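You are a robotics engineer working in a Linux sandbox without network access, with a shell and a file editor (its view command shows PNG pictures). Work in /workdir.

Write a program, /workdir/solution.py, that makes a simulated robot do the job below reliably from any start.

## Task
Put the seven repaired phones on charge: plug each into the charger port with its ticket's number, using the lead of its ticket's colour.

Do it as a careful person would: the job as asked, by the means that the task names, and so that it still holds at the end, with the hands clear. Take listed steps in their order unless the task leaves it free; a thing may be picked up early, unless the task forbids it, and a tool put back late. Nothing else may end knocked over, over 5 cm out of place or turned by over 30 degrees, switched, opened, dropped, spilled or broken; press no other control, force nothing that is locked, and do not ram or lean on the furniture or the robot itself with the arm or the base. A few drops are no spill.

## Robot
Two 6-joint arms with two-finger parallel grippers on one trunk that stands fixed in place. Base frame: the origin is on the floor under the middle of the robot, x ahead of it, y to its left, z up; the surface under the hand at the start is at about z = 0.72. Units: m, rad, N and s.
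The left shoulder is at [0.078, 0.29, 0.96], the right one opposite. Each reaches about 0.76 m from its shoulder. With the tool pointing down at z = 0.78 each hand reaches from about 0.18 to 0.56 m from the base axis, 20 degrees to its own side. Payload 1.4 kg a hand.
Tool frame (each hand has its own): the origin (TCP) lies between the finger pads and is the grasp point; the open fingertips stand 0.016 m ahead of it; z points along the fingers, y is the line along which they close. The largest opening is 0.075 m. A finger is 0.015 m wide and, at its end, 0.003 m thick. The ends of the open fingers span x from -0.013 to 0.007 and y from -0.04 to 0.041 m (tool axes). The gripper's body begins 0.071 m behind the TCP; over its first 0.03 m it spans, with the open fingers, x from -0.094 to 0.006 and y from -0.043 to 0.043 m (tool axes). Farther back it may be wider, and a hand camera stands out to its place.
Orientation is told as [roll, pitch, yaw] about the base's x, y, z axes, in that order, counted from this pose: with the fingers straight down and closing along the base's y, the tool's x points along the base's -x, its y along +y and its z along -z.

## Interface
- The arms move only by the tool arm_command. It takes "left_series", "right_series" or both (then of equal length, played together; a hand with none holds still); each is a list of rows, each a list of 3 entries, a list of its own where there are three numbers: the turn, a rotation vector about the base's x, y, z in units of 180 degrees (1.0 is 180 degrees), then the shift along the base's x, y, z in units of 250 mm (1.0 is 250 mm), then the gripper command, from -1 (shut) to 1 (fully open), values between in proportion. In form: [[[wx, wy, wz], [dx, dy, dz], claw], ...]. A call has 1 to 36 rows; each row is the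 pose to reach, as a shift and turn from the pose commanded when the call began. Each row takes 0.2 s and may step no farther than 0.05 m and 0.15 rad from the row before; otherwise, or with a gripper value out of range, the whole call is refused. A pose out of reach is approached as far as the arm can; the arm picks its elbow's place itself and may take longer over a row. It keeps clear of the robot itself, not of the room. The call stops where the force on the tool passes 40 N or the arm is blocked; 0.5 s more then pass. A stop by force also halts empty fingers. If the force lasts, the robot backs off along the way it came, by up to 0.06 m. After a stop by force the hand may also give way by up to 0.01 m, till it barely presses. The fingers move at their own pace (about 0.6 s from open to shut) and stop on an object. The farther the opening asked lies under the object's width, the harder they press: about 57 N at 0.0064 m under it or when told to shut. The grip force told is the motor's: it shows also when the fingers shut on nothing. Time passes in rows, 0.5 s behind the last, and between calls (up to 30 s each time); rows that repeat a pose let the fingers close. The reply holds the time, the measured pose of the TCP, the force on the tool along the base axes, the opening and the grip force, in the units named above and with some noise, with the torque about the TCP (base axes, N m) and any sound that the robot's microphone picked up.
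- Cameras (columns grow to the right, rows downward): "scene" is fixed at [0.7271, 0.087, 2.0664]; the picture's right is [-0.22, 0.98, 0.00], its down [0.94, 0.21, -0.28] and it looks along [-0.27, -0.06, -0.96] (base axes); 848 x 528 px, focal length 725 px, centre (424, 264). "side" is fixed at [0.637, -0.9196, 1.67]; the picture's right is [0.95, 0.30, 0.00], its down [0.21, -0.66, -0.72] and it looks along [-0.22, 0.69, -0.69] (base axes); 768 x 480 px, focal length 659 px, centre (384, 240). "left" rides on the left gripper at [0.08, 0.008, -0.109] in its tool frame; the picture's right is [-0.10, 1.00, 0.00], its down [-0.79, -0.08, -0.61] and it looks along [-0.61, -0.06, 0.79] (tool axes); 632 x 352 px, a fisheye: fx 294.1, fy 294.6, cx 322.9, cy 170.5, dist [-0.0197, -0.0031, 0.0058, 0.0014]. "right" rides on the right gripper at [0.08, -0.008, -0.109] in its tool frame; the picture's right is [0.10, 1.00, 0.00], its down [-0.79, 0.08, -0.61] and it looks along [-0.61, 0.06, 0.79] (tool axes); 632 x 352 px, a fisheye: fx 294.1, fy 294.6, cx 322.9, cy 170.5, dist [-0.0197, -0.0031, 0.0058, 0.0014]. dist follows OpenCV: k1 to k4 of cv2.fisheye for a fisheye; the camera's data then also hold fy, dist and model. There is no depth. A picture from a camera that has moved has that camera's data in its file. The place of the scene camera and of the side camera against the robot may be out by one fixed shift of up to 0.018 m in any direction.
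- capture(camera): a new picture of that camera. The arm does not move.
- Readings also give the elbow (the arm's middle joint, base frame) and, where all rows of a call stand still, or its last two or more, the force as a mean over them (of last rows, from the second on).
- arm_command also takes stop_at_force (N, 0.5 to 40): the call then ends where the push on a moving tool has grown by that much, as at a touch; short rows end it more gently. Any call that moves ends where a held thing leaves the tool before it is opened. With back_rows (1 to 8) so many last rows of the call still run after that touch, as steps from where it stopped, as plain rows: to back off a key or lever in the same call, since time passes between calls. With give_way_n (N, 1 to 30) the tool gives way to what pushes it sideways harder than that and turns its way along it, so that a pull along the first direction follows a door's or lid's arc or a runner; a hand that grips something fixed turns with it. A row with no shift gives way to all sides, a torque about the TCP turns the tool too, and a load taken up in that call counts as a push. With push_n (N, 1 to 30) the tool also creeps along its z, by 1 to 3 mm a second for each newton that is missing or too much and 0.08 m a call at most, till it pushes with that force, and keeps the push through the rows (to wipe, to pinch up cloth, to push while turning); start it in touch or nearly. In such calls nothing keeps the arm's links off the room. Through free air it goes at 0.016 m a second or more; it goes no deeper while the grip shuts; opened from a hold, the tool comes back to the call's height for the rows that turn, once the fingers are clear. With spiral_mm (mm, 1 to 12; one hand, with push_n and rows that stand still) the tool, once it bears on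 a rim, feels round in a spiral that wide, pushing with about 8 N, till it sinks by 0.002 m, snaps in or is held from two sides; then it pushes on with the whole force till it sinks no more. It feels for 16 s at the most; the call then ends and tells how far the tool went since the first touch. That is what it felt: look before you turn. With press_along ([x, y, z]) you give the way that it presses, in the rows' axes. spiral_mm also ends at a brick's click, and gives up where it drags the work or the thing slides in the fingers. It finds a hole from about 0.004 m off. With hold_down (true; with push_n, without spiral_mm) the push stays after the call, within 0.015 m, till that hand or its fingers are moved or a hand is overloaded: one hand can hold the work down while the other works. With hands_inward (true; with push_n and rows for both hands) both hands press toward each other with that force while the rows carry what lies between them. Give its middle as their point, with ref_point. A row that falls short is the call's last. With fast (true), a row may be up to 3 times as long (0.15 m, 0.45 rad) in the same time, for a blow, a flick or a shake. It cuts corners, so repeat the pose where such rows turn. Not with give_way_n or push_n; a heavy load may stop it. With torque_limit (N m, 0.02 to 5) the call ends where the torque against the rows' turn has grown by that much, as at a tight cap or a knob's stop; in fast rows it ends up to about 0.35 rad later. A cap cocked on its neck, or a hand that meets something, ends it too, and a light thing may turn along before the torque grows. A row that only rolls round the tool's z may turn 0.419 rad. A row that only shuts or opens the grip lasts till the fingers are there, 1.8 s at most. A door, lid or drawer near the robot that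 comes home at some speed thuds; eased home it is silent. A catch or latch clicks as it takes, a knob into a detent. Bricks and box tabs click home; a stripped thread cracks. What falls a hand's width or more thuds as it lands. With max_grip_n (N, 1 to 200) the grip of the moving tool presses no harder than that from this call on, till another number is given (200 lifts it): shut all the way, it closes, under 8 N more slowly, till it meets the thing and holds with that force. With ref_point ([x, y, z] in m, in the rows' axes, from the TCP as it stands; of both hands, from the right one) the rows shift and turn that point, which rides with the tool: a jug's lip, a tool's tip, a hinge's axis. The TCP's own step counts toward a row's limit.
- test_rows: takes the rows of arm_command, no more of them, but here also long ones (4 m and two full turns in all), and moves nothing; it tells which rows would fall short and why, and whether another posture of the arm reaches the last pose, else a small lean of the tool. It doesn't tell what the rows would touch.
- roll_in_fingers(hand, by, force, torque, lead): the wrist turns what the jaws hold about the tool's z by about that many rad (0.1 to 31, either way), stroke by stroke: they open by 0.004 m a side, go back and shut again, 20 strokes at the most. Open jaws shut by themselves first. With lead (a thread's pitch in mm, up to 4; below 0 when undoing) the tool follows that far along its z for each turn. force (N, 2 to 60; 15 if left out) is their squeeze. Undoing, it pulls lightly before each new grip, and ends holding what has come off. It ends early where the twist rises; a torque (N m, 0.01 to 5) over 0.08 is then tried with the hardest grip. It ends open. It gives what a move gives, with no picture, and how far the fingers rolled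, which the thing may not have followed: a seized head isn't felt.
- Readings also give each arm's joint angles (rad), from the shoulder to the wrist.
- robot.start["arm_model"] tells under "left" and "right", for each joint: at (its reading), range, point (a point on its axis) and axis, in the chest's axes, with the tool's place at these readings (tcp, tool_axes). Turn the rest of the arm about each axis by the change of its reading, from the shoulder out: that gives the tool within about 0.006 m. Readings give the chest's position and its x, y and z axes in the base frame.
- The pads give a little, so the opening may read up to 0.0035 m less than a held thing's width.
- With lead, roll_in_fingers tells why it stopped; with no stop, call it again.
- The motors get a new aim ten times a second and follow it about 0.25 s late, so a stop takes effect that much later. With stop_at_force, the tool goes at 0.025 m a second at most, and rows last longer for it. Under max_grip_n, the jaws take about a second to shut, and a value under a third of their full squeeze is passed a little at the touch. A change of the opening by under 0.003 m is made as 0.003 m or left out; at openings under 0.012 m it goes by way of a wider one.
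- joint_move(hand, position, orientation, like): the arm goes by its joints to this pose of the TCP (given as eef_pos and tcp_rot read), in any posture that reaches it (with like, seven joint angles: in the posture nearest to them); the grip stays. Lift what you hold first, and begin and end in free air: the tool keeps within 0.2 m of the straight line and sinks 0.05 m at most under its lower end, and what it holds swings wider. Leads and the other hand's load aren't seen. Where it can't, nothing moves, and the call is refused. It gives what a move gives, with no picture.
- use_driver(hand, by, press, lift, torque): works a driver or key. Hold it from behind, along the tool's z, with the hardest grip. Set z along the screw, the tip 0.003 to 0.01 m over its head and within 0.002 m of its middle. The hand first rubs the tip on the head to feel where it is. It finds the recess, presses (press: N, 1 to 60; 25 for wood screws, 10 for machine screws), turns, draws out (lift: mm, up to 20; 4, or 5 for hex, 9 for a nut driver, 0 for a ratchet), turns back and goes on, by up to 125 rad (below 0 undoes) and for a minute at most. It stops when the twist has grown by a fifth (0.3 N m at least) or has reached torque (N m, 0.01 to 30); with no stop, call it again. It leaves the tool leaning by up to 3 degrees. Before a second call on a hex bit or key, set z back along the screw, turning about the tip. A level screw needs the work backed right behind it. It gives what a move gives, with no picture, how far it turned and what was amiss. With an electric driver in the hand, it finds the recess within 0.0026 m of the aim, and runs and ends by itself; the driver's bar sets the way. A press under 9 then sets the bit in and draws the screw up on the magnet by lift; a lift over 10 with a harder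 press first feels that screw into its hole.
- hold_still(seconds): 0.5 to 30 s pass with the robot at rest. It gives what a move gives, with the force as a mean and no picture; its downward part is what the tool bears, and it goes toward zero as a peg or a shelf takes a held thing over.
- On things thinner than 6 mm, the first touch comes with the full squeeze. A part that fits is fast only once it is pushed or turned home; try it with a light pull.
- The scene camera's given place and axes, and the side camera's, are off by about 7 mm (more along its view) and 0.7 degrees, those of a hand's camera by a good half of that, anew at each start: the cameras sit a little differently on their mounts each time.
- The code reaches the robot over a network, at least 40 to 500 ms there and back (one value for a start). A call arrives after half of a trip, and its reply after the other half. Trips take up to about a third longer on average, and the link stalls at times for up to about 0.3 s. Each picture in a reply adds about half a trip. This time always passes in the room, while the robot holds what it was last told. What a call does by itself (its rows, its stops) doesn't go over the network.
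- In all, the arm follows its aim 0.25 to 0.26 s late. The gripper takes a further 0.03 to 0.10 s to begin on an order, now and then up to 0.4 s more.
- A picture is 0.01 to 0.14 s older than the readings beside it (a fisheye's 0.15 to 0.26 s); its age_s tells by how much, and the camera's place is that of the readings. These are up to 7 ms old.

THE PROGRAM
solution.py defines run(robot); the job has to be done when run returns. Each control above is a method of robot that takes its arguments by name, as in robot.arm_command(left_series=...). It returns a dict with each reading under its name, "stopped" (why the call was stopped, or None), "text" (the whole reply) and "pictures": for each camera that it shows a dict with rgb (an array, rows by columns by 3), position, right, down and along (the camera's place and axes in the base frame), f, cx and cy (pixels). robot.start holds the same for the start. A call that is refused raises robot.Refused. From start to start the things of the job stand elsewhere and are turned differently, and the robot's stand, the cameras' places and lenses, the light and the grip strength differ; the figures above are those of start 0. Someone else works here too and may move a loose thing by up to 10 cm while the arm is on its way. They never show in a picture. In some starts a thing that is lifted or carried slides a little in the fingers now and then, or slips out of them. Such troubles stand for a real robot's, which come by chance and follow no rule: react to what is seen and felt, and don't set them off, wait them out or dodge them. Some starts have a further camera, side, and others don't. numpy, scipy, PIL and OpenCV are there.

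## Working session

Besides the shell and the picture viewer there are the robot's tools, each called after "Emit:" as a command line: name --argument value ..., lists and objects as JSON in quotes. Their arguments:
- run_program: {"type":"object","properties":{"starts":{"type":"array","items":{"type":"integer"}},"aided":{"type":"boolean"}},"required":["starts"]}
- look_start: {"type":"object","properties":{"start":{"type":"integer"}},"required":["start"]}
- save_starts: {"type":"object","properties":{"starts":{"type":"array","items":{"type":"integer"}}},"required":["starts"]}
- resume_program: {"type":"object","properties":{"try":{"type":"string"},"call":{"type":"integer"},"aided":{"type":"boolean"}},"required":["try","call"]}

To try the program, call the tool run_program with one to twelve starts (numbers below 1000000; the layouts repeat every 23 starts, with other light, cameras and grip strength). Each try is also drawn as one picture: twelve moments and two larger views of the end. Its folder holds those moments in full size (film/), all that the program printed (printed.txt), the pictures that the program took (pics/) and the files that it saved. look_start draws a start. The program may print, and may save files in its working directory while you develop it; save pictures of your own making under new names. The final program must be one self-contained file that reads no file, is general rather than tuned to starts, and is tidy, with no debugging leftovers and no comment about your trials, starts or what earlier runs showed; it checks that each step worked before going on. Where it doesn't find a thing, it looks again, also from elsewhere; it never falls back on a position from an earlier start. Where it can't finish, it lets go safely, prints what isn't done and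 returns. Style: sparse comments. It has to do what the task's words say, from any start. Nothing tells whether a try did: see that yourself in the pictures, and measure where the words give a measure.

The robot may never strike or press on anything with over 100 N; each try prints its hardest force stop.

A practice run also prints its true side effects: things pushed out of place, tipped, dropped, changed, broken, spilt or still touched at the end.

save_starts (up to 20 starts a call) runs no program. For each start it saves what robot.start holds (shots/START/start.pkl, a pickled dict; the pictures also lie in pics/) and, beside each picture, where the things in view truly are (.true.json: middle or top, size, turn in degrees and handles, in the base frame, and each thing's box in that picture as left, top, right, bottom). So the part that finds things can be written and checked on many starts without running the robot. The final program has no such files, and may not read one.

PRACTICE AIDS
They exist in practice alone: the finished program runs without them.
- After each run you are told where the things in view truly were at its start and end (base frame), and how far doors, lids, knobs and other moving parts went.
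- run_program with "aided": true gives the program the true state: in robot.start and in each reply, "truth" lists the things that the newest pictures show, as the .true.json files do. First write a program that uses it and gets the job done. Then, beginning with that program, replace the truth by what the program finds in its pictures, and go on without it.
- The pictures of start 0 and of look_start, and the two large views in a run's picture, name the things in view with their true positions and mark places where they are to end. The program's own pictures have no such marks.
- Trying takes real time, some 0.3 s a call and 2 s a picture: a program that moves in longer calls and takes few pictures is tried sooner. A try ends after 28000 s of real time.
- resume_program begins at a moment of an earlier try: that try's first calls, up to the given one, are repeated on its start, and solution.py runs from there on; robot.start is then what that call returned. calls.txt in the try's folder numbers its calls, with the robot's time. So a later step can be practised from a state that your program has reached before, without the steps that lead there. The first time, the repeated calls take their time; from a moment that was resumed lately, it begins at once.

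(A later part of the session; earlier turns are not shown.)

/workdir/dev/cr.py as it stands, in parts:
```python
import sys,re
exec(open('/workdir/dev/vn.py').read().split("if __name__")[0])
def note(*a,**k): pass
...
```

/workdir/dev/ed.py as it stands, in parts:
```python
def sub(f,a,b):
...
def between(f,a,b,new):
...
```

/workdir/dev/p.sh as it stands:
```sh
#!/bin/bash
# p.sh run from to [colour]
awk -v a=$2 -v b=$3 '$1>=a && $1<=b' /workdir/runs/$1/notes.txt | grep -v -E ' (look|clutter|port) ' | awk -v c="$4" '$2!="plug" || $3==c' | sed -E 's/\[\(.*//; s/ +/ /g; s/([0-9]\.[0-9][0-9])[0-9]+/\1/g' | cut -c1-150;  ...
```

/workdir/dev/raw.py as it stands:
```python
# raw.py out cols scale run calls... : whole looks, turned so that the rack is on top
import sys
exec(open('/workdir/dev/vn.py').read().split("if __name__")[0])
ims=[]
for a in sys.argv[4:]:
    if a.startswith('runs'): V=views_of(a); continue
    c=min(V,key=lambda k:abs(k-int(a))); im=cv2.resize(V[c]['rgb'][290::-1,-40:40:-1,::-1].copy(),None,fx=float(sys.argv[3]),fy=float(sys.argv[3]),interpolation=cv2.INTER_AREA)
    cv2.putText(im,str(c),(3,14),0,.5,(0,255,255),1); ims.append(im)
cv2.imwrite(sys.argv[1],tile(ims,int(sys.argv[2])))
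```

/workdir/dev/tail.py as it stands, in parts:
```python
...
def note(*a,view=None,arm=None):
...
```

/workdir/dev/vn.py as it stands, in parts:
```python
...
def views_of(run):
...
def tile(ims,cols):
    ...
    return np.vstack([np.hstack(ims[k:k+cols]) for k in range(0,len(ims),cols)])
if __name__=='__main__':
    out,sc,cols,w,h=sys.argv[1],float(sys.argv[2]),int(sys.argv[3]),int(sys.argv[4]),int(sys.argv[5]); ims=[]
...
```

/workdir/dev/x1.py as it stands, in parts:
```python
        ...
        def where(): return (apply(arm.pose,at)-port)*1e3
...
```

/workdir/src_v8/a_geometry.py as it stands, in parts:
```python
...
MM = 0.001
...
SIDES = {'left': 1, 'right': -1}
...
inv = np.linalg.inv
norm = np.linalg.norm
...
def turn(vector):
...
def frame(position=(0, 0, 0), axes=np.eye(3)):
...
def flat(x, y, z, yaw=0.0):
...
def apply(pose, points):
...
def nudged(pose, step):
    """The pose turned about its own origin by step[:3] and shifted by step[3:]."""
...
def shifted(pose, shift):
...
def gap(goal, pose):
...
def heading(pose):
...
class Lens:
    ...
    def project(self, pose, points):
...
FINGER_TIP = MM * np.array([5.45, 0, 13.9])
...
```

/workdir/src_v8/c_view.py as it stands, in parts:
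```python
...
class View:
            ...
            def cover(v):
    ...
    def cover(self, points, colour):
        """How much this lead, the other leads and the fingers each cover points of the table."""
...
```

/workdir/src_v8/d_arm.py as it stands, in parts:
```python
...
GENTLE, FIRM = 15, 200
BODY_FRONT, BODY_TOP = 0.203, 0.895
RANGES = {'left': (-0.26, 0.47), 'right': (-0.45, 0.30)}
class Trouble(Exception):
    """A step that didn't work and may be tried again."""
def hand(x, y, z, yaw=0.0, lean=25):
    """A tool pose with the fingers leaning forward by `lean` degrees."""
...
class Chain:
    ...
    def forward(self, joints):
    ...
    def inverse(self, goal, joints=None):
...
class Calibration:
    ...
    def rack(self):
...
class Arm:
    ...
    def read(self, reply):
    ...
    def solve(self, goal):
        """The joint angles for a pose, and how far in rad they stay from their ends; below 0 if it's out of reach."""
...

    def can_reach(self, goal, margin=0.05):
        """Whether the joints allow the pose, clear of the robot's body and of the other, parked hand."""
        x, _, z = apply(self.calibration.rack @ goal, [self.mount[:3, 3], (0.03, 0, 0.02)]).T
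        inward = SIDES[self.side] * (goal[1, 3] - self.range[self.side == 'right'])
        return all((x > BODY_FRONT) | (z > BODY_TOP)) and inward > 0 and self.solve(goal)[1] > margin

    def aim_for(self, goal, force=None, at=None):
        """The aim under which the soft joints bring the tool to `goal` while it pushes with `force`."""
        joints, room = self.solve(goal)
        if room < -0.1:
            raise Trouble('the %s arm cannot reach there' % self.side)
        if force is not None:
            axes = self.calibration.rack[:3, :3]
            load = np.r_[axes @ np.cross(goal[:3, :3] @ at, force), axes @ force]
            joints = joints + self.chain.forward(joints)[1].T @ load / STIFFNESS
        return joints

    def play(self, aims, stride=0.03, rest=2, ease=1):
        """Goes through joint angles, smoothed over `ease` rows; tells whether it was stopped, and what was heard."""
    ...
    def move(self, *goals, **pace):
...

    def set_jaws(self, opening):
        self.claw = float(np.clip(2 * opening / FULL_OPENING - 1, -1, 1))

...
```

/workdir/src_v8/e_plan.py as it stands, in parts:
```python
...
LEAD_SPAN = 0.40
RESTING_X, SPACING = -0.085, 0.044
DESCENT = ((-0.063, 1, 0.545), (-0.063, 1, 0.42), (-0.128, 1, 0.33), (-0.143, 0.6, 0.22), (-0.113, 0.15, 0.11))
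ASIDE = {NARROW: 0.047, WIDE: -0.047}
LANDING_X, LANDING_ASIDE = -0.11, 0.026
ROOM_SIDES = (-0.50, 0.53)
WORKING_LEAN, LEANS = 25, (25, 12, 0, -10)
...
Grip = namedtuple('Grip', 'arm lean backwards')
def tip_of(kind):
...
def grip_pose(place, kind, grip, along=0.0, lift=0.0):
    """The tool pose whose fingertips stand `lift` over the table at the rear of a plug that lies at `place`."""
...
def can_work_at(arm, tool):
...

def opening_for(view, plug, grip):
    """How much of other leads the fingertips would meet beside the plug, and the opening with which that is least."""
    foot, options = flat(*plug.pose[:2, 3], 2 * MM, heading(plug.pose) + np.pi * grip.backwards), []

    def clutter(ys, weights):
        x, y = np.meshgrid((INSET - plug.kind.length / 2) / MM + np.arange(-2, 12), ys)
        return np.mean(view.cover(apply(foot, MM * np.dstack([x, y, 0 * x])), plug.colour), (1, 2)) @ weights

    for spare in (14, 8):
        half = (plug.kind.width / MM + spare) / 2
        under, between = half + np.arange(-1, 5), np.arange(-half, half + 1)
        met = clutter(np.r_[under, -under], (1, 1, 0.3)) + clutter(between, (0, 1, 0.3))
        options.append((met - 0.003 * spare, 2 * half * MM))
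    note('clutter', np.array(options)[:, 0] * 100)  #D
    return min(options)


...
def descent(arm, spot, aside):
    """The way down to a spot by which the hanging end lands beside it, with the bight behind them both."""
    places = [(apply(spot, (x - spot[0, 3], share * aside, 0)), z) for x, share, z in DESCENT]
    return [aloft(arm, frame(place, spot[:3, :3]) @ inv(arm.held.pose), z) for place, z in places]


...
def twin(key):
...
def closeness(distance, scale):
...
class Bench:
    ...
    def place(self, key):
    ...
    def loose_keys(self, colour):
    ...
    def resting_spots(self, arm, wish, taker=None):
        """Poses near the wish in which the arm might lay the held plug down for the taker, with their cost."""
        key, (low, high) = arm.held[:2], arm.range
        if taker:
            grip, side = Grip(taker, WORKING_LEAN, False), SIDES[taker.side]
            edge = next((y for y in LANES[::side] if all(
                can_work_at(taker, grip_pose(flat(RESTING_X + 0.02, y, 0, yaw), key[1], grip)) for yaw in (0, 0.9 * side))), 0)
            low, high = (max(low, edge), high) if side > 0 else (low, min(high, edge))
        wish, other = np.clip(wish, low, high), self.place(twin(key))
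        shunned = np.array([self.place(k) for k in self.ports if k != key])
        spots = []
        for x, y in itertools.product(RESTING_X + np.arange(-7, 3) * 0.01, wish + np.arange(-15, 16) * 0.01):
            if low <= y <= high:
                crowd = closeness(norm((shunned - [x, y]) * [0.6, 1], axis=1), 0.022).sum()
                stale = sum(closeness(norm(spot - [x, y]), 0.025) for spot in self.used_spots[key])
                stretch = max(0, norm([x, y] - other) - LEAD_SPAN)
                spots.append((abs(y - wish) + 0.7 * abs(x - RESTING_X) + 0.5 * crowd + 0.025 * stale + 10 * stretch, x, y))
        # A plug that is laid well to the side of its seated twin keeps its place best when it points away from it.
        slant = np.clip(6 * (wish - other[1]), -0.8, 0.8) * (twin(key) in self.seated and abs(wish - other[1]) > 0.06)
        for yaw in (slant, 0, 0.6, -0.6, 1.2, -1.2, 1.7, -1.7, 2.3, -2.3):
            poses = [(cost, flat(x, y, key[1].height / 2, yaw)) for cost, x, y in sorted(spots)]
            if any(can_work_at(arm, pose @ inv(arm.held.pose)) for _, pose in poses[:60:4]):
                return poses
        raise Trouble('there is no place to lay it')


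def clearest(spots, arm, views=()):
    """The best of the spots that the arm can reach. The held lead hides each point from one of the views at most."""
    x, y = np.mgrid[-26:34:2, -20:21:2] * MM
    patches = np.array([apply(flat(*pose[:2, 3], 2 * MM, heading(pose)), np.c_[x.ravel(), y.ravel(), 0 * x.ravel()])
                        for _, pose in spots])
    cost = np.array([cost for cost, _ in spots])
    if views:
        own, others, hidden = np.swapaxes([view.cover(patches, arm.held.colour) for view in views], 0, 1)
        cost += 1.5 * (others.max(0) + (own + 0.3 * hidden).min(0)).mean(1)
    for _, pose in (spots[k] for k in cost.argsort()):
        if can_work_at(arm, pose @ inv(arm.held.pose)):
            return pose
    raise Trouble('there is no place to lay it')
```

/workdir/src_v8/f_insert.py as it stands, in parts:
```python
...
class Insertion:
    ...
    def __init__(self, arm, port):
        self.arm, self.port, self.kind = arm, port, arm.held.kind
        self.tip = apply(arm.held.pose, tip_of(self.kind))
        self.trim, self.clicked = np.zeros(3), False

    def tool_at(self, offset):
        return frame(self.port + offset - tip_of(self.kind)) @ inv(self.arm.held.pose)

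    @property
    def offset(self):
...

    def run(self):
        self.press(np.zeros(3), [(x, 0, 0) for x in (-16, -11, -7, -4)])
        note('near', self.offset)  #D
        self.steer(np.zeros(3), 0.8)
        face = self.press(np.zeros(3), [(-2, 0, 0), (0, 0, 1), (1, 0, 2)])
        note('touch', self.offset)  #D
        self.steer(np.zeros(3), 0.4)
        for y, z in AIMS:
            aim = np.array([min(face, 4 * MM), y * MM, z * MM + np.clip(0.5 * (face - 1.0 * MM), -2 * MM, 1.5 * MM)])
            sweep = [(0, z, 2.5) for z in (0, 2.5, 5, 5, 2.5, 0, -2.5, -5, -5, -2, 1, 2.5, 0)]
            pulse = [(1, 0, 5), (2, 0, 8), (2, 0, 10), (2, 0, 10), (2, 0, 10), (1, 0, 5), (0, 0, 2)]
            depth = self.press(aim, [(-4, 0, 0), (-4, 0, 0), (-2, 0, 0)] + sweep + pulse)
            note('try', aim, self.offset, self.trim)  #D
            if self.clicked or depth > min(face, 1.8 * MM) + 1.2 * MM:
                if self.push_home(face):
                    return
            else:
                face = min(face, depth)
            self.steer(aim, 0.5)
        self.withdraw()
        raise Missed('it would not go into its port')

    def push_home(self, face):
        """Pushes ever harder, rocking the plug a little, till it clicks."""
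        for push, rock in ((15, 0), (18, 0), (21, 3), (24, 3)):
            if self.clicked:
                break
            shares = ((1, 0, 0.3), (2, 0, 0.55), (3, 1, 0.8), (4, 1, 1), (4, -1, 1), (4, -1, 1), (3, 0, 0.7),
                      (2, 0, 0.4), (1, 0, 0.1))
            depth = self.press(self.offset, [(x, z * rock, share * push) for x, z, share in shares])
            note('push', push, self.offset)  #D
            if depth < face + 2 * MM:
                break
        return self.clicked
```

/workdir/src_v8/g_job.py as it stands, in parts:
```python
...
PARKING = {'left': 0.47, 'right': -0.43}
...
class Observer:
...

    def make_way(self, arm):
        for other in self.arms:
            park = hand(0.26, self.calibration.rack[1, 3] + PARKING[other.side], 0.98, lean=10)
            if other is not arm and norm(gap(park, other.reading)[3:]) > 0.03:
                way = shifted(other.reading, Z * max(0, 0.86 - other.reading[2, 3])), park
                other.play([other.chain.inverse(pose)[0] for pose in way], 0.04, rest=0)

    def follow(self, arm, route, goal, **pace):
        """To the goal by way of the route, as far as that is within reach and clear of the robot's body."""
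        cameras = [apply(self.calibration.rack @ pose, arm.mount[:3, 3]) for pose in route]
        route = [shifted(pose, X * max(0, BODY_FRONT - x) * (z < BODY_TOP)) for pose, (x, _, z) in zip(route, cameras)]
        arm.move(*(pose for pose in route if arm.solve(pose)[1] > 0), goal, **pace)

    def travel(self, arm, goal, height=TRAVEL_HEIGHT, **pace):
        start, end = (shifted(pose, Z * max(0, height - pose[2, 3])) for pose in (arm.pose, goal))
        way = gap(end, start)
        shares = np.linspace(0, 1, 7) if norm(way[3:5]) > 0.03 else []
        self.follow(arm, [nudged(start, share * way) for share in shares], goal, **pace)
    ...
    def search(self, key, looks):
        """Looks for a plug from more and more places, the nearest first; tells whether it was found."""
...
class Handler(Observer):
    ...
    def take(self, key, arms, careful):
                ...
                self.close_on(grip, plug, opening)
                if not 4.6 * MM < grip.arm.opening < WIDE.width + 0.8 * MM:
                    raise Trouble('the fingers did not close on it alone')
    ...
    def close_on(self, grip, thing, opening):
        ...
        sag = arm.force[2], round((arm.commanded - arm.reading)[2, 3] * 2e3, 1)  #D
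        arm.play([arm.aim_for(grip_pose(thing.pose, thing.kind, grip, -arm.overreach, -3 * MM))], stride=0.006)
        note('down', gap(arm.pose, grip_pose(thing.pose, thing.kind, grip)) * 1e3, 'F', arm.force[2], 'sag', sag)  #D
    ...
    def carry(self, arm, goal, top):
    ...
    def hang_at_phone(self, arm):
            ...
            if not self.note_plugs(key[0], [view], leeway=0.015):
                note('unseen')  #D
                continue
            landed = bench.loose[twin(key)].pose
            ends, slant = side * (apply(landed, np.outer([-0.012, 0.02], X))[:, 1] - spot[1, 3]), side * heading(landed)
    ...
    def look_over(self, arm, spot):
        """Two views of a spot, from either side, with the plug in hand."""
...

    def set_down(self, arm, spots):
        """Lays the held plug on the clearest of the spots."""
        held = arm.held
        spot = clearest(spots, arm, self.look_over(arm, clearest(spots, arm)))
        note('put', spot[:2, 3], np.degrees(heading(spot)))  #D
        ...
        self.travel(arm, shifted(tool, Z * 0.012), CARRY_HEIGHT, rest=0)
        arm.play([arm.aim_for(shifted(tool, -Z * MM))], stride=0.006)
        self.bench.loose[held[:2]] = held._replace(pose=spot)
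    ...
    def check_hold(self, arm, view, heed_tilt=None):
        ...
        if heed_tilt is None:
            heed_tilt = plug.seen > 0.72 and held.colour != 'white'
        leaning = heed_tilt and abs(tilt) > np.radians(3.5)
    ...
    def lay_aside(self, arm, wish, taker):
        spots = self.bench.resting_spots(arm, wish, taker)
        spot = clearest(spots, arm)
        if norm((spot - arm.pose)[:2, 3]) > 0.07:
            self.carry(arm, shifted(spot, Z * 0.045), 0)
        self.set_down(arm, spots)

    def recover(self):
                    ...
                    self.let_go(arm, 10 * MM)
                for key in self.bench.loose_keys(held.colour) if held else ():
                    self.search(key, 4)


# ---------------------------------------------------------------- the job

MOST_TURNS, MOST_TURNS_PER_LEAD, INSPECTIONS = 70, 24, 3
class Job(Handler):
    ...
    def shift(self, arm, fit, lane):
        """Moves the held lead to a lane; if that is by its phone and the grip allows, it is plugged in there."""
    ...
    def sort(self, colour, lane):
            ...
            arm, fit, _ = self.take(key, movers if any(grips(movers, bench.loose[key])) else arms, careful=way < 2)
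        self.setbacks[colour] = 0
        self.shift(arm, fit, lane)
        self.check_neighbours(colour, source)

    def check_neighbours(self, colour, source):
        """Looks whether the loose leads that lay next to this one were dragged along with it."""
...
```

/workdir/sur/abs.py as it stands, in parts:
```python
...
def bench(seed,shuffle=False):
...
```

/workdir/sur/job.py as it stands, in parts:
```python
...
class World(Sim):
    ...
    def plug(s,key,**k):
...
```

```bash
cd /workdir && for r in runs/029_*; do echo $r $(grep tickets $r/notes.txt | sed 's/.*rack//') $(grep ' landed ' $r/notes.txt | sed -E 's/.*\]mm//' | awk '{printf "%d ", $3*1000}'); done; python3 dev/sm.py runs/029_start69 runs/029_start70 runs/029_start72 runs/029_start73 runs/029_start74 runs/029_start77 runs/029_start82 runs/029_start87
```

```text
runs/029_start69 [495.8 -57.6]mm -112 -106 -112 -108 -109 -104 -108
runs/029_start70 [443.9 38.4]mm -105 -106 -109 -108 -106 -107 -99 -101 -105 -108
runs/029_start72 [435.4 -55.6]mm -103 -109 -105 -105 -114 -101 -108 -107 -103 -105 -99 -105 -111
runs/029_start73 [ 487.2 -104.3]mm -109 -114 -114 -116 -117 -107 -121 -100
runs/029_start74 [494.8 33.2]mm -112 -112 -114 -110 -84 -84 -83 -112 -114 -111 -132
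runs/029_start75 [ 533.1 -166. ]mm -106 -106 -111 -110 -108 -115 -97
runs/029_start76 [ 523.7 -122.9]mm -113 -109 -109 -114 -110 -113 -98
runs/029_start77 [529.4 -4.1]mm -112 -114 -111 -109 -111 -107 -115 -104
runs/029_start78 [443.2 -33.6]mm -104 -109 -106 -112 -106 -112 -116 -109 -103 -101
runs/029_start82 [531.2 -50.6]mm -114 -110 -119 -117 -117 -115 -113 -109 -109 -111 -117
runs/029_start83 [ 543.6 -150.7]mm -115 -116 -112 -105 -107 -105 -118 -116 -99
runs/029_start87 [ 456. -157.2]mm -102 -109 -110 -88 -83 -94 -95 -107 -104 -97
# runs/029_start69 | 26 O@-40m nrX!WAY | 32 O@-40m wr>-8,-38 DRAG-G | 78 B@17 nl>-8,15 DRAG-R | 121 R@34 nl[19].+ | 143 G@42!REACH | 146 G@42 wrX!ALONE | 154 W@26 nlX[29].+ | 182 G@42m!REACH | 185 P@4 nrX>-8,2 DRAG-G | 230 G@42!REACH | 232 G@42 wr wrX!WAY | 241 G@42 243:CABLE-Gn>-8,-29 | 263 Y@-14 nr[25].+ | 286 G@-6 nr nr>-8,-8 | 310 O@-30 nr[26].+ | 331 G@42 nl(unseen)(unseen)(unseen)(unseen).+ | 369 B@-22 nr[33].+ | 392 P@18 nl[17].+ | 414 Y wr.+ | 432 P wr.+ | 450 B wr.+ | 467 W wl.+ | 485 O wr.+ | 503 R wl.+ | 521 G wl wlEX>-8,44(tip) | 542 G wlEX<pop>>-8,44(tip) 579:UNSEATED-Gn | 579 G@42 nl nl[24].+ | 604 G wl wlX>-12,45(tip) | 624 G wl wlE!ALONE | 634 G wlX!ALONE | 642 G!no bare stretch of its cable was found | 646 G wl wl wl wl!UNCLEAR | 654 G wl wl wl!UNCLEAR | 662 G 664:CABLE-Gw>-8,41<pop> 696:UNSEATED-Gn | 696 G@42 nl nl(lost)(unseen)(unseen)(unseen)(unseen)!SLID>-8,38(lost) | 760 G@42 nl(unseen)(unseen)(unseen)(unseen)!SLID>-8,39(tip) END 796
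# runs/029_start70 | 26 O@-40 nr>-8,-42 DRAG-G | 69 B@0 nl>-6,-2 | 93 R@34 nlL-10>-8,32 | 113 R@34 nl[33].+ | 134 G@42 nl[28].+ | 155 W@26 nl[27].+ | 178 P@-11 nrL12(lost)>-8,-13 | 205 P@18 nl[32].+ | 233 Y@-14 nr[28].+ | 255 O@-30 nr[18].+ | 276 B@-22 nr[49c][-45][-42c][34].+ | 309 Y wl.+ | 327 P wlL12>-8,19 | 344 P wl.+ | 361 B wr.+ | 379 W wlL12>-8,28 | 396 W wl.+ | 413 O wr(STOP419  the force on the tool passed ).+ | 431 R wl.+ | 449 G wl.+ END 478
# runs/029_start72 | 26 W@-24 nrL12>-8,-26 DRAG-Y | 69 Y@-14 nr[27].+ | 93 W@-3 nr(STOP99  the force on the tool passed )>-8,-5 | 115 O@-22 nr>-8,-24 | 139 B@8 nl>-8,6 DRAG-G | 181 R@34 nlL0>-8,32 | 202 R@34 nl[31].+ | 223 G@42 nl[61c][-22].+ | 250 W@26 nl[26].+ DRAG-B | 298 B@6 nl>-8,3 | 318 P@-5 nr>-8,-7 | 340 O@-30 nr[32].+ | 361 B@-22 nr[47c][-55][-27][-23].+ | 396 P@18 nl[41c][-63c][29].+ | 426 Y wr.+ | 444 P wrL12>-10,16 | 461 P wrL12>-11,16 | 477 P wrL12>-9,16 | 493 P wr.+ | 510 B wr wrX>-8,-24 | 529 B wr>-7,-25 | 547 B wr.+ | 564 W wlL12>-8,28 | 581 W wl.+ | 600 O wr.+ | 618 R wlL12X>-8,32 | 636 R wl.+ | 653 G wlL12>-8,36 | 669 G wl.+ END 698
# runs/029_start73 | 26 P@-40 nr>-8,-42 | 45 O@-30 nr[18].+ | 69 B@3 nr>-8,1 | 94 R@34 nl[30].+ | 115 G@42 nl[29].+ | 139 W@19 nr>-8,17 DRAG-Y | 182 Y@-14 nr[23].+ | 205 W@26 nl[14][37].+ | 231 B@-22 nr[37].+ | 253 P@18 nr[17].+ | 275 Y wr.+ | 292 P wr.+ | 309 B wr.+ | 326 W wr.+ | 343 O wr.+ | 360 R wl.+ | 379 G wl.+ END 408
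# runs/029_start74 | 26 O@-40 nl>-12,2 | 48 O@-40 nr>-8,-43 | 70 B@5 nl>-8,3 | 90 R@34 nl[21].+ | 111 G@42 nl[27].+ | 132 W@26 nl[22].+ | 159 P@-5 nr>-8,-8 DRAG-Y | 203 P@18 nl[30].+ | 231 Y@-14!REACH | 234 Y@-14 wr>-8,-11 | 253 O@-30 nr[9][17][24].+ | 282 Y@-14 nr[60c][-23].+ | 307 B@-22 nr[57c][-14].+ | 332 Y wl wr.+ | 353 P wl.+ | 371 B wr wr.+ | 391 W wl>-7,28 | 408 W wl.+ | 425 O wr.+ | 443 R wl.+ | 461 G wl.+ END 490
# runs/029_start77 | 26 O@-40 nr>-8,-42 | 48 B@4 nl>-8,2 | 69 R@34 nl[24].+ | 90 G@42 nl[30].+ | 113 W@26 nl[24].+ | 140 P@-6 nr>-8,-8 | 164 P@18 nl[33].+ | 192 Y@-14 nr[15][30].+ | 218 O@-30 nr[19]..+ | 240 B@-22 nr[39].+ | 261 Y wr.+ | 278 P wl.+ | 296 B wr.+ | 314 W wl.+ | 332 O wr.+ | 350 R wl.+ | 368 G wl.+ END 397
# runs/029_start82 | 26 O@-40 nr>-8,-43 DRAG-G | 69 G@13 nl>-8,10 | 89 B@3 nl>-8,1 | 110 R@34 nl[26].+ | 131 G@42 nl[32].+ | 155 W@26 nr>-8,14 | 178 W@26 nl[16].+ | 200 P@15 nr>-8,13 DRAG-Y | 245 Y@-14 nr[58c][-24].+ | 270 O@-30 nr[13][25].+ | 295 B@-22 nr[34][11][14].+ | 327 P@18 nl[19].+ | 348 Y wr.+ | 366 P wr wl>-8,8 | 386 P wr.+ | 404 B wr.+ | 421 W wl.+ | 441 O wr.+ | 459 R wl.+ | 477 G wl.+ END 507
# runs/029_start87 | 26 P@-40 nr>-8,-42 | 45 O@-30 nr[37].+ | 66 Y@2 nr>-8,0 DRAG-W | 109 B@-10 nr>-7,-12 | 133 R@34 nl[27].+ | 154 G@42 nlL12>-8,40 | 173 G@42 nl[25].+ | 194 W@26 nr[44][36c][-37][-27].+ DRAG-B | 253 B@-22 nr[19].+ | 274 Y@-14 nr[42].+ | 295 P@18 nr[24].+ | 317 Y wr.+ | 334 P wr.+ | 351 B wr.+ | 368 W wr.+ | 385 O wr.+ | 402 R wl>-8,19 | 420 R wr.+ | 438 G wl.+ END 470
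```

```bash
cd /workdir && python3 dev/raw.py v/a.png 3 0.95 runs/029_start69 8 10 12 14 18 20 22 24 26
```

```text
(no output)
```

View /workdir/v/a.png

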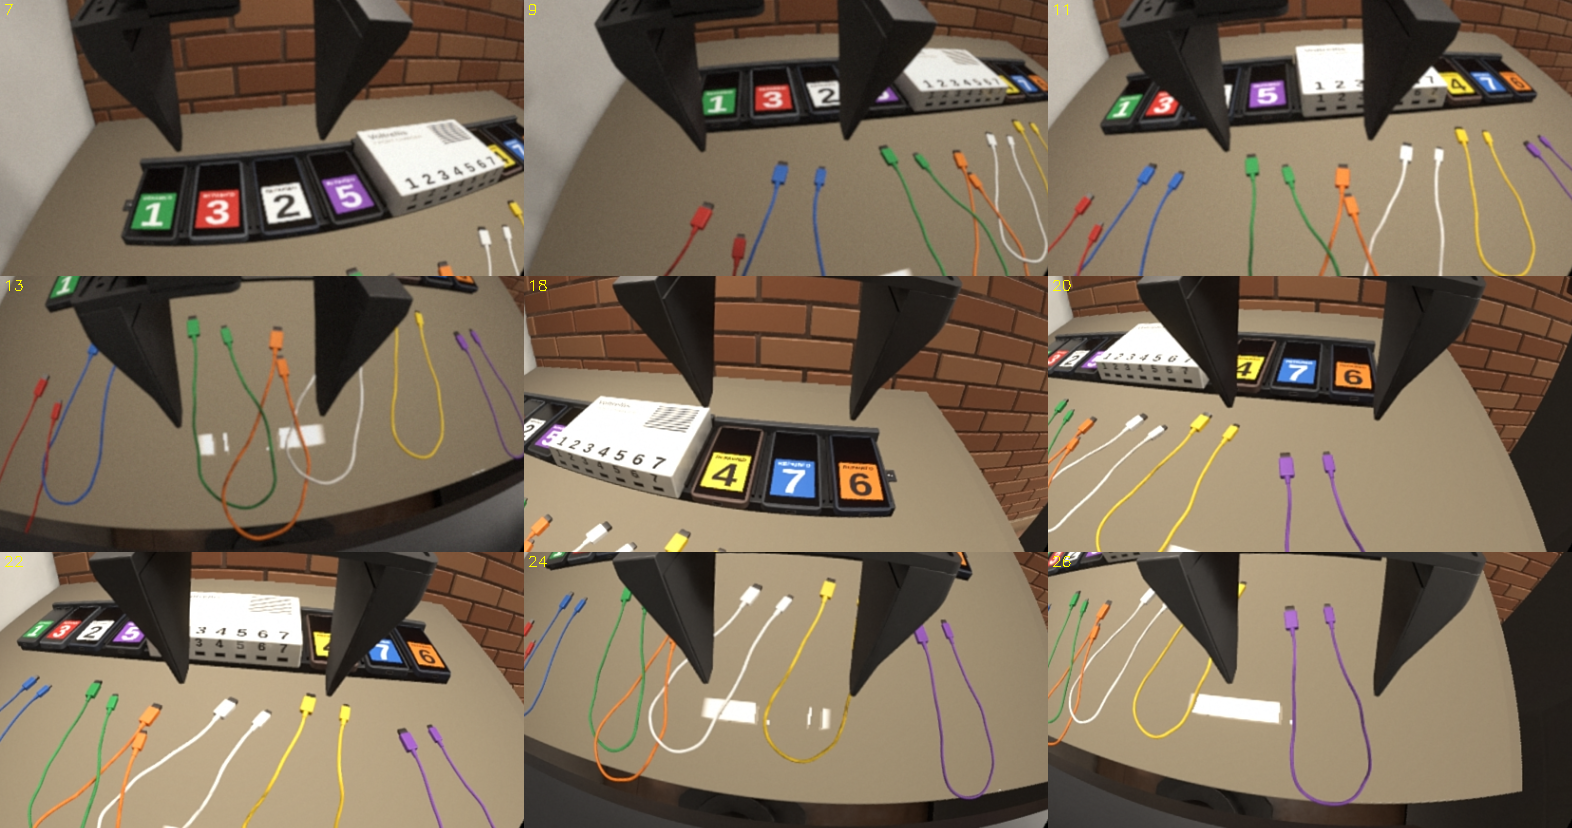

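```bash
cd /workdir && cat > dev/top.py <<'E'
# top.py out cols y0 y1 run calls.. : looks warped to the table plane
import sys
exec(open('/workdir/dev/vn.py').read().split("if __name__")[0])
def warp(r,y0,y1,cell=0.0007,x0=0.0,x1=-0.36):
    x,y=np.meshgrid(np.arange(x0,x1,-cell),np.arange(y1,y0,-cell),indexing='ij')
    uv=r['lens'].project(r['pose'],np.dstack([x,y,0*x+.002])).astype(np.float32)
    return cv2.remap(r['rgb'][...,::-1].copy(),uv[...,0],uv[...,1],cv2.INTER_CUBIC)
if __name__=='__main__':
    ims=[]; y0,y1=float(sys.argv[3]),float(sys.argv[4])
    for a in sys.argv[5:]:
        if a.startswith('runs'): V=views_of(a); n=a[-2:]; continue
        c=min(V,key=lambda k:abs(k-int(a))); im=warp(V[c],y0,y1); cv2.putText(im,'%s:%d'%(n,c),(3,14),0,.5,(0,255,255),1); ims.append(im)
    cv2.imwrite(sys.argv[1],tile(ims,int(sys.argv[2])))
E
python3 dev/top.py v/a.png 3 -0.08 0.28 runs/029_start69 13 runs/029_start70 13 runs/029_start78 13 runs/029_start82 13 runs/029_start74 13 runs/029_start77 13
```

```text
(no output)
```

View /workdir/v/a.png

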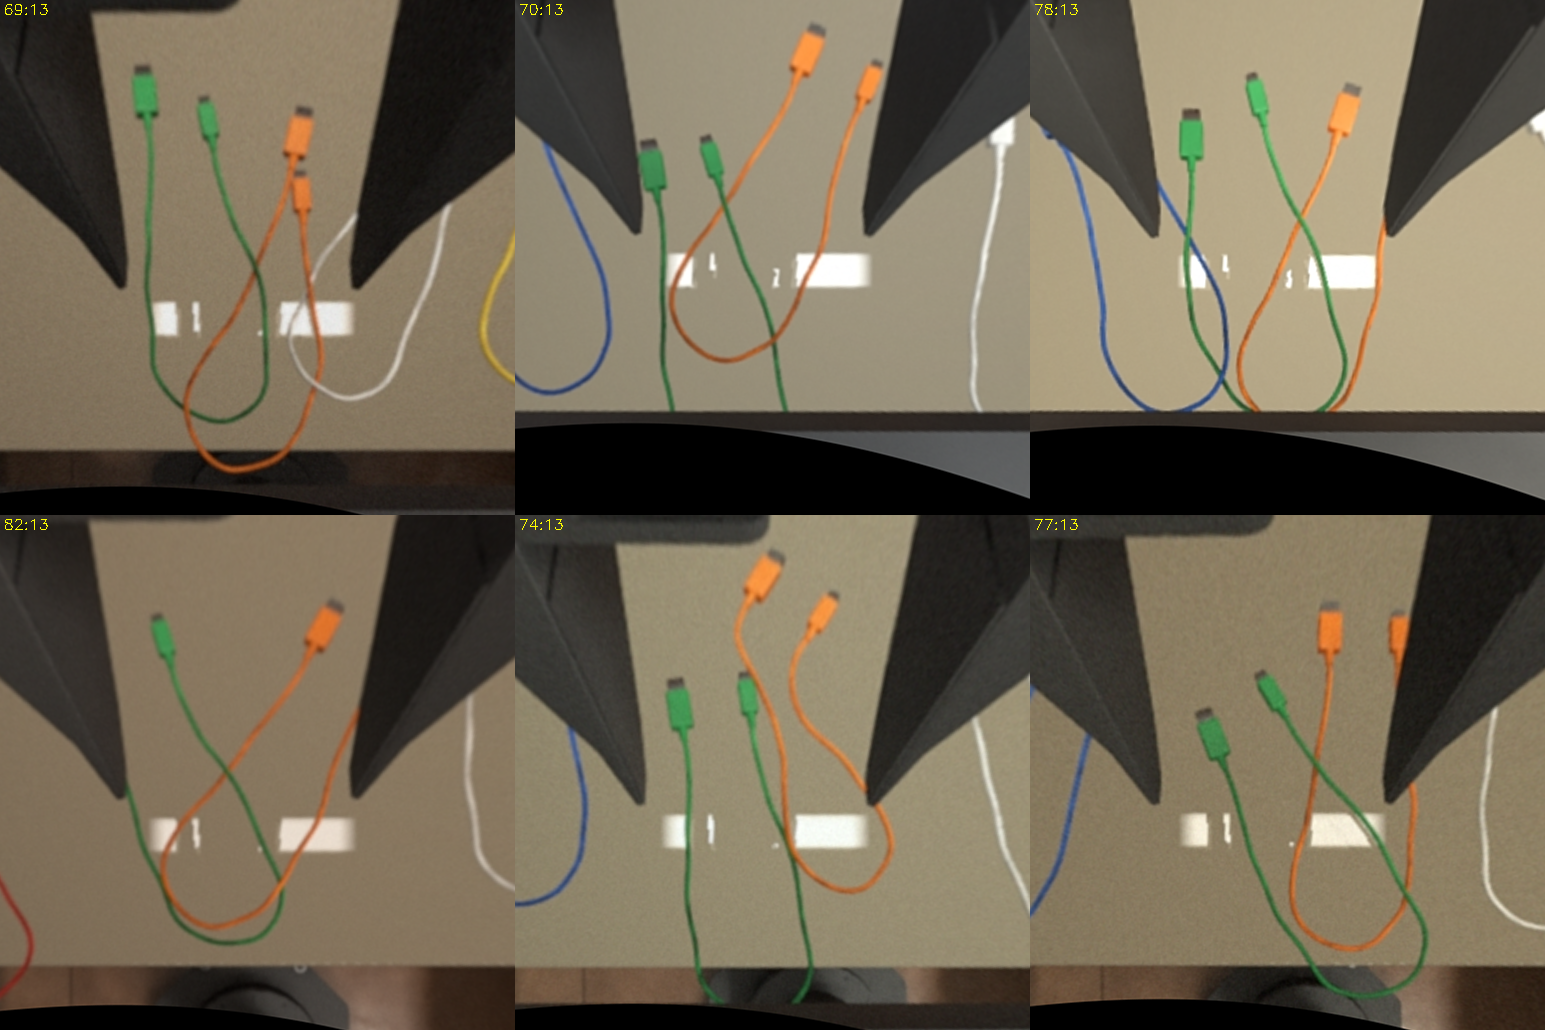

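```bash
cd /workdir && grep -E ' look ' runs/029_start69/notes.txt | awk '$1>140 && $1<370 {printf "%d ",$1}'; dev/p.sh 029_start69 230 370 green | grep -v -E 'near|touch|try|down|hand' | head -70;  python3 dev/raw.py v/a.png 4 0.7 runs/029_start69 145 149 184 232 243 245 258 289 293 305 334 342 347 352 357 524
```

```text
146 148 150 157 159 162 167 169 179 182 185 187 189 192 198 200 206 208 211 213 215 217 219 222 224 226 228 230 232 234 237 239 243 245 253 255 261 263 265 267 270 275 277 286 288 290 292 296 302 304 310 312 314 317 322 324 334 336 339 345 349 353 357 359 369 230 plug green narrow [-56.8 -70.2]mm 107.5 0.10 0.97 3
230 plug green wide [ -45.5 -122.5]mm -81.47 0.22 0.57 3
230 #### turn green 0.42 0 
232 plug green narrow [-56.9 -70.3]mm 104.2 0.09 1 2
232 !! TROUBLE green - it lies out of reach
232 #### turn green 0.42 1 
232 == pick green wide right 25 False True
234 plug green wide [-57.3 -74.1]mm 101.4 0.04 0.98 2
234 plug green narrow [-37.2 -68.5]mm 77.99 0.04 1 2
234 == pick green wide right 25 False True
237 plug green wide [-57.5 -71.2]mm 101.7 0.11 0.99 2
237 plug green narrow [-38.4 -65.7]mm 70.61 0.23 1 2
239 close 0.16 0.24 0.97 22.21 crossed 33.74
239 !! TROUBLE green - a lead lies in the way
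241 #### turn green 0.42 2 
243 plug green wide [-56.6 -71.1]mm 104 0.10 0.99 2
243 plug green narrow [-36.4 -67. ]mm 76.05 0.16 0.99 2
243 == cable green narrow right 12 False [ -35.4 -138.2]mm 0.04 22
247 width 1.9
255 plug green wide [-103.2 -266.7]mm 169.4 0.04 0.87 5
255 put [ -85. -292.]mm 0
263 #### turn yellow -0.13 0 
263 == pick yellow narrow right 25 False True
267 close 0.01 0.12 0.99 0 crossed 0
269 width 11
270 held 0.66 6.70 [-0.1 0. 0. ]mm 0.02 0.81 0.80
275 in lane orange 2
275 landed [27.8 22.3]mm 0.04 -9.90 -0.11 0.08 0.03 
277 hold 0.01 [ 0.1 -0. 0.2]mm 0.03 0.68 [-0. 0. -0.1]mm pitch 0.34 0.03
281 heard: snap
281 push 15 [8.2 0.4 1.2]mm
286 #### turn green -0.06 0 
286 == pick green narrow right 25 False True
288 plug green narrow [-137.3 -192.6]mm 10.96 0.04 0.99 2
288 plug green wide [-110.3 -247.1]mm 113.8 0.06 0.99 2
288 == pick green narrow right 25 False True
290 plug green narrow [-137.3 -193. ]mm 10.31 0.02 0.99 2
290 plug green wide [-105.2 -253.2]mm -61.91 0.10 0.99 2
292 close 0.04 0.15 0.98 0 crossed 0
295 width 11
296 held 3.19 2.73 [1.5 0.3 0. ]mm 0.04 0.76 2.66
304 plug green wide [-92.2 -24.3]mm 89.61 0.16 1 3
304 put [-85. -82.]mm 0
310 #### turn orange -0.29 0 
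310 == pick orange narrow right 25 False True
314 close 0.02 0.13 1 0 crossed 0
316 width 11
317 held 0.41 2.64 [0.5 0. 0. ]mm 0.02 0.76 2.52
322 landed [29.3 23.3]mm 0.04 -10.95 -0.10 0.04 0.08 
324 hold 0.01 [0.1 0. 0.1]mm 0.00 0.75 [-0. -0. -0.]mm pitch -1.25 0.00
328 heard: snap
328 push 15 [10.3 0.8 -0.3]mm
331 #### turn green 0.42 0 
331 == pick green narrow left 25 False True
334 plug green wide [-92.2 -24.5]mm 73.35 0.12 1 2
334 plug green narrow [-83.2 -84.4]mm -17.04 0.10 0.99 2
336 close 0.10 0.20 0.85 0 crossed 0
338 width 11
339 held -0.20 4.63 [-0.3 0.1 0. ]mm 0.28 0.42 1.54
345 unseen
349 unseen
353 unseen
357 unseen
359 hold 0.01 [ 0.4 -0. 0.6]mm 0.08 0.52 [ 0.1 -0. 0.1]mm pitch 2.42 0.06
363 heard: snap
363 push 15 [8.6 1.1 0.8]mm
369 #### turn blue -0.21 0 
369 == pick blue narrow right 25 False True
```

View /workdir/v/a.png

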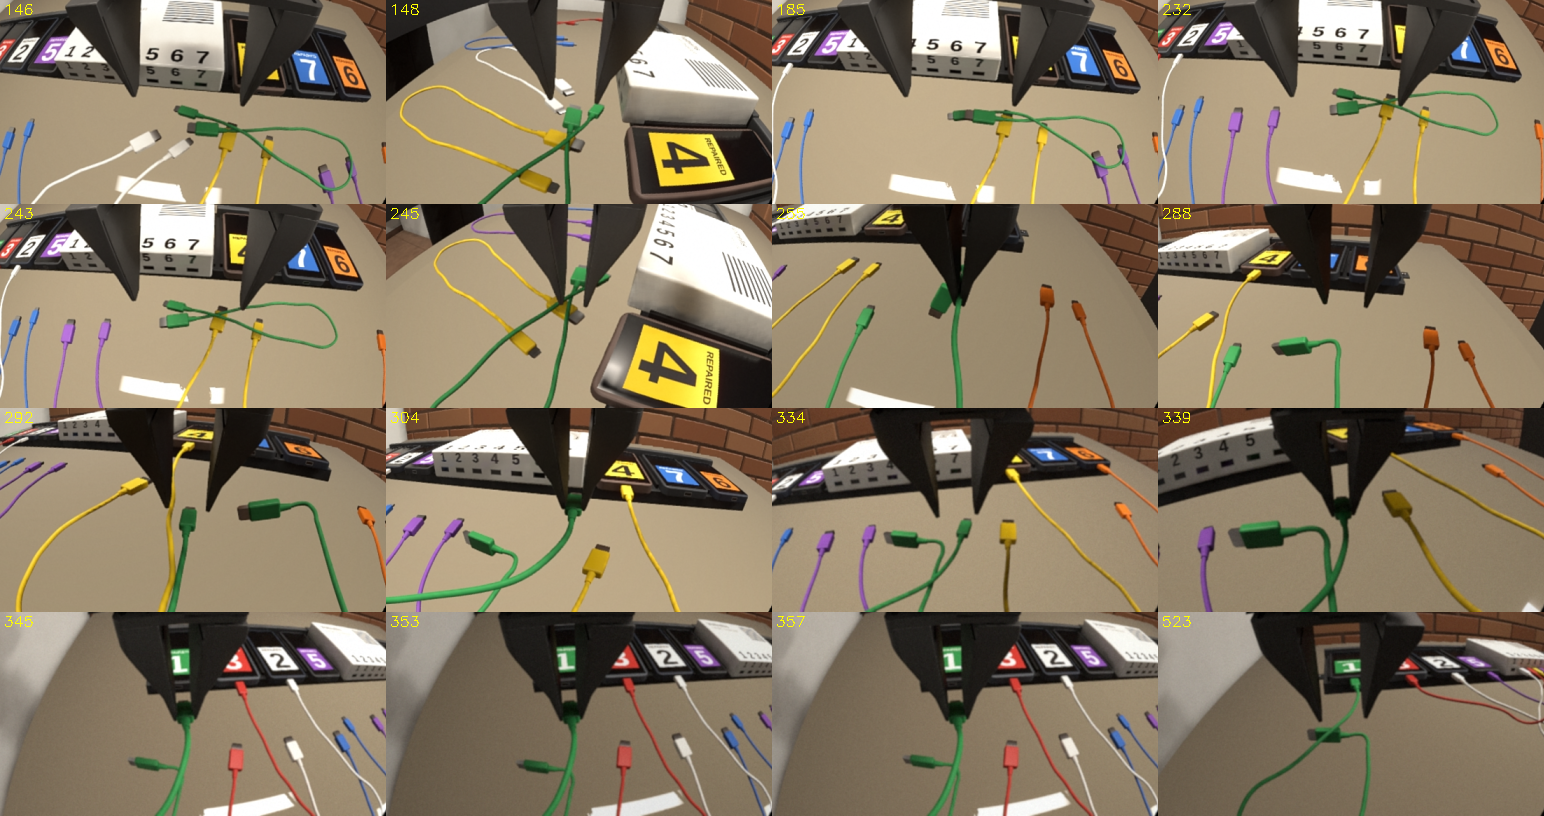

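```bash
cd /workdir && cat > /tmp/e.py <<'E'
exec(open('dev/ed.py').read())
# body clearance as read, too
sub('d_arm.py','BODY_FRONT, BODY_TOP = 0.203, 0.895','BODY_FRONT, BODY_TOP = 0.199, 0.895')
between('d_arm.py','    def can_reach(','    def aim_for(','''    def body_gap(self, goal, joints):
        """How far the hand, as it stands or as its joints read, stays ahead of the robot's body."""
        poses = self.calibration.rack @ goal, self.chain.forward(joints)[0] @ self.model_error
        x, _, z = np.vstack([apply(pose, [self.mount[:3, 3], (0.03, 0, 0.02)]) for pose in poses]).T
        return np.where(z < BODY_TOP, x - BODY_FRONT, np.inf).min()

    def can_reach(self, goal):
        """Whether the joints allow the pose, clear of the robot's body and of the other, parked hand."""
        joints, room = self.solve(goal)
        inward = SIDES[self.side] * (goal[1, 3] - self.range[self.side == 'right'])
        return inward > 0 and room > 0.05 and self.body_gap(goal, joints) > 0

''')
sub('d_arm.py','    def set_jaws(','''    def touch_down(self, goal):
        self.play([self.aim_for(shifted(goal, Z * height * MM)) for height in (12, 8, 5.5, 3.5, 1.7, 0)], stride=0.006)

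    def set_jaws(''')
sub('g_job.py','arm.play([arm.aim_for(grip_pose(thing.pose, thing.kind, grip, -arm.overreach, -3 * MM))], stride=0.006)','arm.touch_down(grip_pose(thing.pose, thing.kind, grip, -arm.overreach, -3 * MM))')
sub('g_job.py','arm.play([arm.aim_for(shifted(tool, -Z * MM))], stride=0.006)','arm.touch_down(shifted(tool, -Z * MM))')
between('g_job.py','    def make_way(','    def travel(','''    def make_way(self, arm):
        """Parks the other hand, after raising it as straight as its arm allows."""
        for other in 2 * [other for other in self.arms if other is not arm]:
            park = hand(0.26, self.calibration.rack[1, 3] + PARKING[other.side], 0.98, lean=10)
            if norm(gap(park, other.reading)[3:]) > 0.03:
                raised = shifted(other.reading, Z * max(0, 0.86 - other.reading[2, 3]))
                way = [other.chain.inverse(nudged(raised, share * gap(park, raised))) for share in (0, 0.1, 0.2, 0.4, 1)]
                aims = [joints for joints, miss in way if miss < 1e-3 and other.chain.room(joints) > 0]
                other.play(aims[:1] + [way[-1][0]], 0.04, rest=0)

    def follow(self, arm, route, goal, **pace):
        """To the goal by way of the route, as far as that is within reach and clear of the robot's body."""
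        route = [shifted(pose, X * np.clip(-arm.body_gap(pose, arm.solve(pose)[0]), 0, 0.15)) for pose in route]
        arm.move(*(pose for pose in route if arm.solve(pose)[1] > 0), goal, **pace)

''')
sub('g_job.py','''                for key in self.bench.loose_keys(held.colour) if held else ():
                    self.search(key, 4)
''','''                for key in self.bench.loose_keys(held.colour) if held else ():
                    self.search(key, 4)
            if arm.body_gap(arm.pose, arm.joints) < -6 * MM:
                with suppress(Trouble):
                    arm.move(shifted(arm.pose, (0.03, 0, 0.01)))
''')
# tilt
sub('g_job.py',"heed_tilt = plug.seen > 0.72 and held.colour != 'white'","""plain = tilt > np.radians(6.3) and tilted.misfit < 0.45 * plug.misfit
            heed_tilt = (plug.seen > 0.72 or plain) and held.colour != 'white'""")
sub('f_insert.py',"""        self.tip = apply(arm.held.pose, tip_of(self.kind))
        self.trim, self.clicked = np.zeros(3), False
""","""        self.trim, self.clicked = np.zeros(3), False

    @property
    def tip(self):
        return apply(self.arm.held.pose, tip_of(self.kind))
""")
sub('f_insert.py',"""            note('push', push, self.offset)  #D
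""","""            note('push', push, self.offset)  #D
            self.straighten()
""")
sub('f_insert.py',"    def run(self):",'''    def straighten(self):
        """A plug that sticks halfway in is tilted in the fingers by as much as the hand stands too high."""
        held, (depth, _, height) = self.arm.held, self.offset
        if not self.clicked and depth > 6 * MM and abs(height) > 1.5 * MM:
            tilt = np.clip(0.8 * height / norm(self.tip - FINGER_TIP), -0.1, 0.13)
            note('straighten', np.degrees(tilt))  #D
            self.arm.held = held._replace(pose=frame(FINGER_TIP, turn(Y * tilt)) @ shifted(held.pose, -FINGER_TIP))
            self.trim[2] /= 2

    def run(self):''')
# landing further forward at a near rack
sub('e_plan.py',"""    places = [(apply(spot, (x - spot[0, 3], share * aside, 0)), z) for x, share, z in DESCENT]
""","""    ahead = np.clip(NEAR_RACK - arm.calibration.rack[0, 3], 0, 0.02)
    places = [(apply(spot, (x + ahead - spot[0, 3], share * aside, 0)), z) for x, share, z in DESCENT]
""")
sub('e_plan.py',"LANDING_X, LANDING_ASIDE = -0.11, 0.026","LANDING_X, LANDING_ASIDE, NEAR_RACK = -0.11, 0.026, 0.465")
# resting spots
sub('e_plan.py',"def opening_for(",'''def can_take_up(arm, spot, kind):
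    """Whether the arm can get its working grip on a plug that is laid there and swings a little."""
    places = [spot @ flat(-5 * MM, 0, 0, 0.3 * heading(spot) + swing) for swing in (-0.2, 0.2)]
    return all(can_work_at(arm, grip_pose(place, kind, Grip(arm, WORKING_LEAN, False))) for place in places)


def opening_for(''')
between('e_plan.py',"        wish, other = np.clip(wish","        for yaw in (slant",'''        wish, other = np.clip(wish, low, high), self.place(twin(key))
        # A plug that is laid well to the side of its seated twin keeps its place best when it points away from it.
        slant = np.clip(6 * (wish - other[1]), -0.65, 0.65) * (twin(key) in self.seated and abs(wish - other[1]) > 0.06)
        shunned = np.array([self.place(k) for k in self.ports if k != key])
        spots = []
        for x, y in itertools.product(RESTING_X + np.arange(-7, 3) * 0.01, wish + np.arange(-15, 16) * 0.01):
            if low <= y <= high:
                away = abs(y - wish) + 0.7 * abs(x - RESTING_X) + 4 * abs(slant) * max(0, RESTING_X - x)
                crowd = closeness(norm((shunned - [x, y]) * [0.6, 1], axis=1), 0.022).sum()
                stale = sum(closeness(norm(spot - [x, y]), 0.015) for spot in self.used_spots[key])
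                stretch = max(0, norm([x, y] - other) - LEAD_SPAN)
                spots.append((away + 0.5 * crowd + 0.04 * stale + 10 * stretch, x, y))
''')
between('e_plan.py',"def clearest(",None,'''def clearest(spots, arm, taker, views=()):
    """The best of the spots that the arm can reach. The held lead hides each point from one of the views at most."""
    held, cost, best = arm.held, np.array([cost for cost, _ in spots]), (np.inf, None)
    if views:
        patch = np.mgrid[-30:39:2, -24:25:2, 2:10:7].reshape(3, -1, 2).T * MM
        weight = closeness(norm((patch[0, :, :2] - (4 * MM, 0)) / (30, 19), axis=1), MM)
        patches = np.array([apply(flat(*pose[:2, 3], 0, heading(pose)), patch) for _, pose in spots])
        own, others, hidden = np.swapaxes([view.cover(patches, held.colour) for view in views], 0, 1)
        cost += 1.3 * np.average(others.max((0, 2)) + (own + 0.3 * hidden)[:, :, 0].min(0), 1, weight)
    for k in cost.argsort():
        pose = spots[k][1]
        if cost[k] < best[0] and can_work_at(arm, pose @ inv(held.pose)):
            penalty = 0 if can_take_up(taker or arm, pose, held.kind) else 0.12
            best = min(best, (cost[k] + penalty, pose), key=lambda option: option[0])
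    if best[1] is None:
        raise Trouble('there is no place to lay it')
    return best[1]
''')
sub('g_job.py',"def set_down(self, arm, spots):","def set_down(self, arm, spots, taker=None):")
sub('g_job.py',"clearest(spots, arm, self.look_over(arm, clearest(spots, arm)))","clearest(spots, arm, taker, self.look_over(arm, clearest(spots, arm, taker)))")
sub('g_job.py',"""        spot = clearest(spots, arm)
        if norm((spot - arm.pose)[:2, 3]) > 0.07:
            self.carry(arm, shifted(spot, Z * 0.045), 0)
        self.set_down(arm, spots)""","""        spot = clearest(spots, arm, taker)
        if norm((spot - arm.pose)[:2, 3]) > 0.07:
            self.carry(arm, shifted(spot, Z * 0.045), 0)
        self.set_down(arm, spots, taker)""")
sub('g_job.py',"            spot = clearest(spots, arm)\n","            spot = clearest(spots, arm, arm)\n")
sub('g_job.py',"WIDE.width + 0.8 * MM:","WIDE.width + (1.6 if crossed else 0.8) * MM:")
# no hanging by cable or backwards grips
sub('g_job.py',"""        self.setbacks[colour] = 0
        self.shift(arm, fit, lane)
        self.check_neighbours(colour, source)
""","""        if way % 3 == 2 or arm.held.pose[1, 1] < 0:
            # Hung up by its cable or by a plug that is held backwards, the lead would kink.
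            self.lay_aside(arm, arm.pose[1, 3], None)
            self.setbacks[colour] += 1 if way % 3 == 2 else 0.5
            self.disturbed = True
        else:
            self.setbacks[colour] = 0
            self.shift(arm, fit, lane)
            self.check_neighbours(colour, source)
""")
sub('g_job.py',"""                note('unseen')  #D
""","""                note('unseen')  #D
                aside += 0.012
""")
E
python3 /tmp/e.py && dev/build.sh && python3 dev/lint.py; grep -n "can_reach(.*," src/*.py | grep -v "filter" | head; grep -h -c unseen runs/02[89]_*/notes.txt | tr '\n' ' '; python3 dev/sm.py runs/028_* | grep -o -E '.{20}\(unseen\).{20}'
```

```text
built
unused: []
unused defs: ['__getattr__']
src/d_arm.py:127:    def can_reach(self, goal):
src/e_plan.py:45:    return clear_of_room(tool) and arm.can_reach(tool) and arm.can_reach(shifted(tool, Z * 0.05))
src/e_plan.py:85:    return arm.can_reach(shifted(tool, X * 0.015)) and arm.can_reach(shifted(tool, Z * 0.04 - X * 0.04))
src/g_job.py:384:        lookout = next((pose for pose in lookouts if arm.can_reach(pose @ inv(arm.held.pose))), lookouts[-1])
0 0 0 0 0 0 0 0 12 0 0 0 0 0 0 0 0 0 0 0 
```

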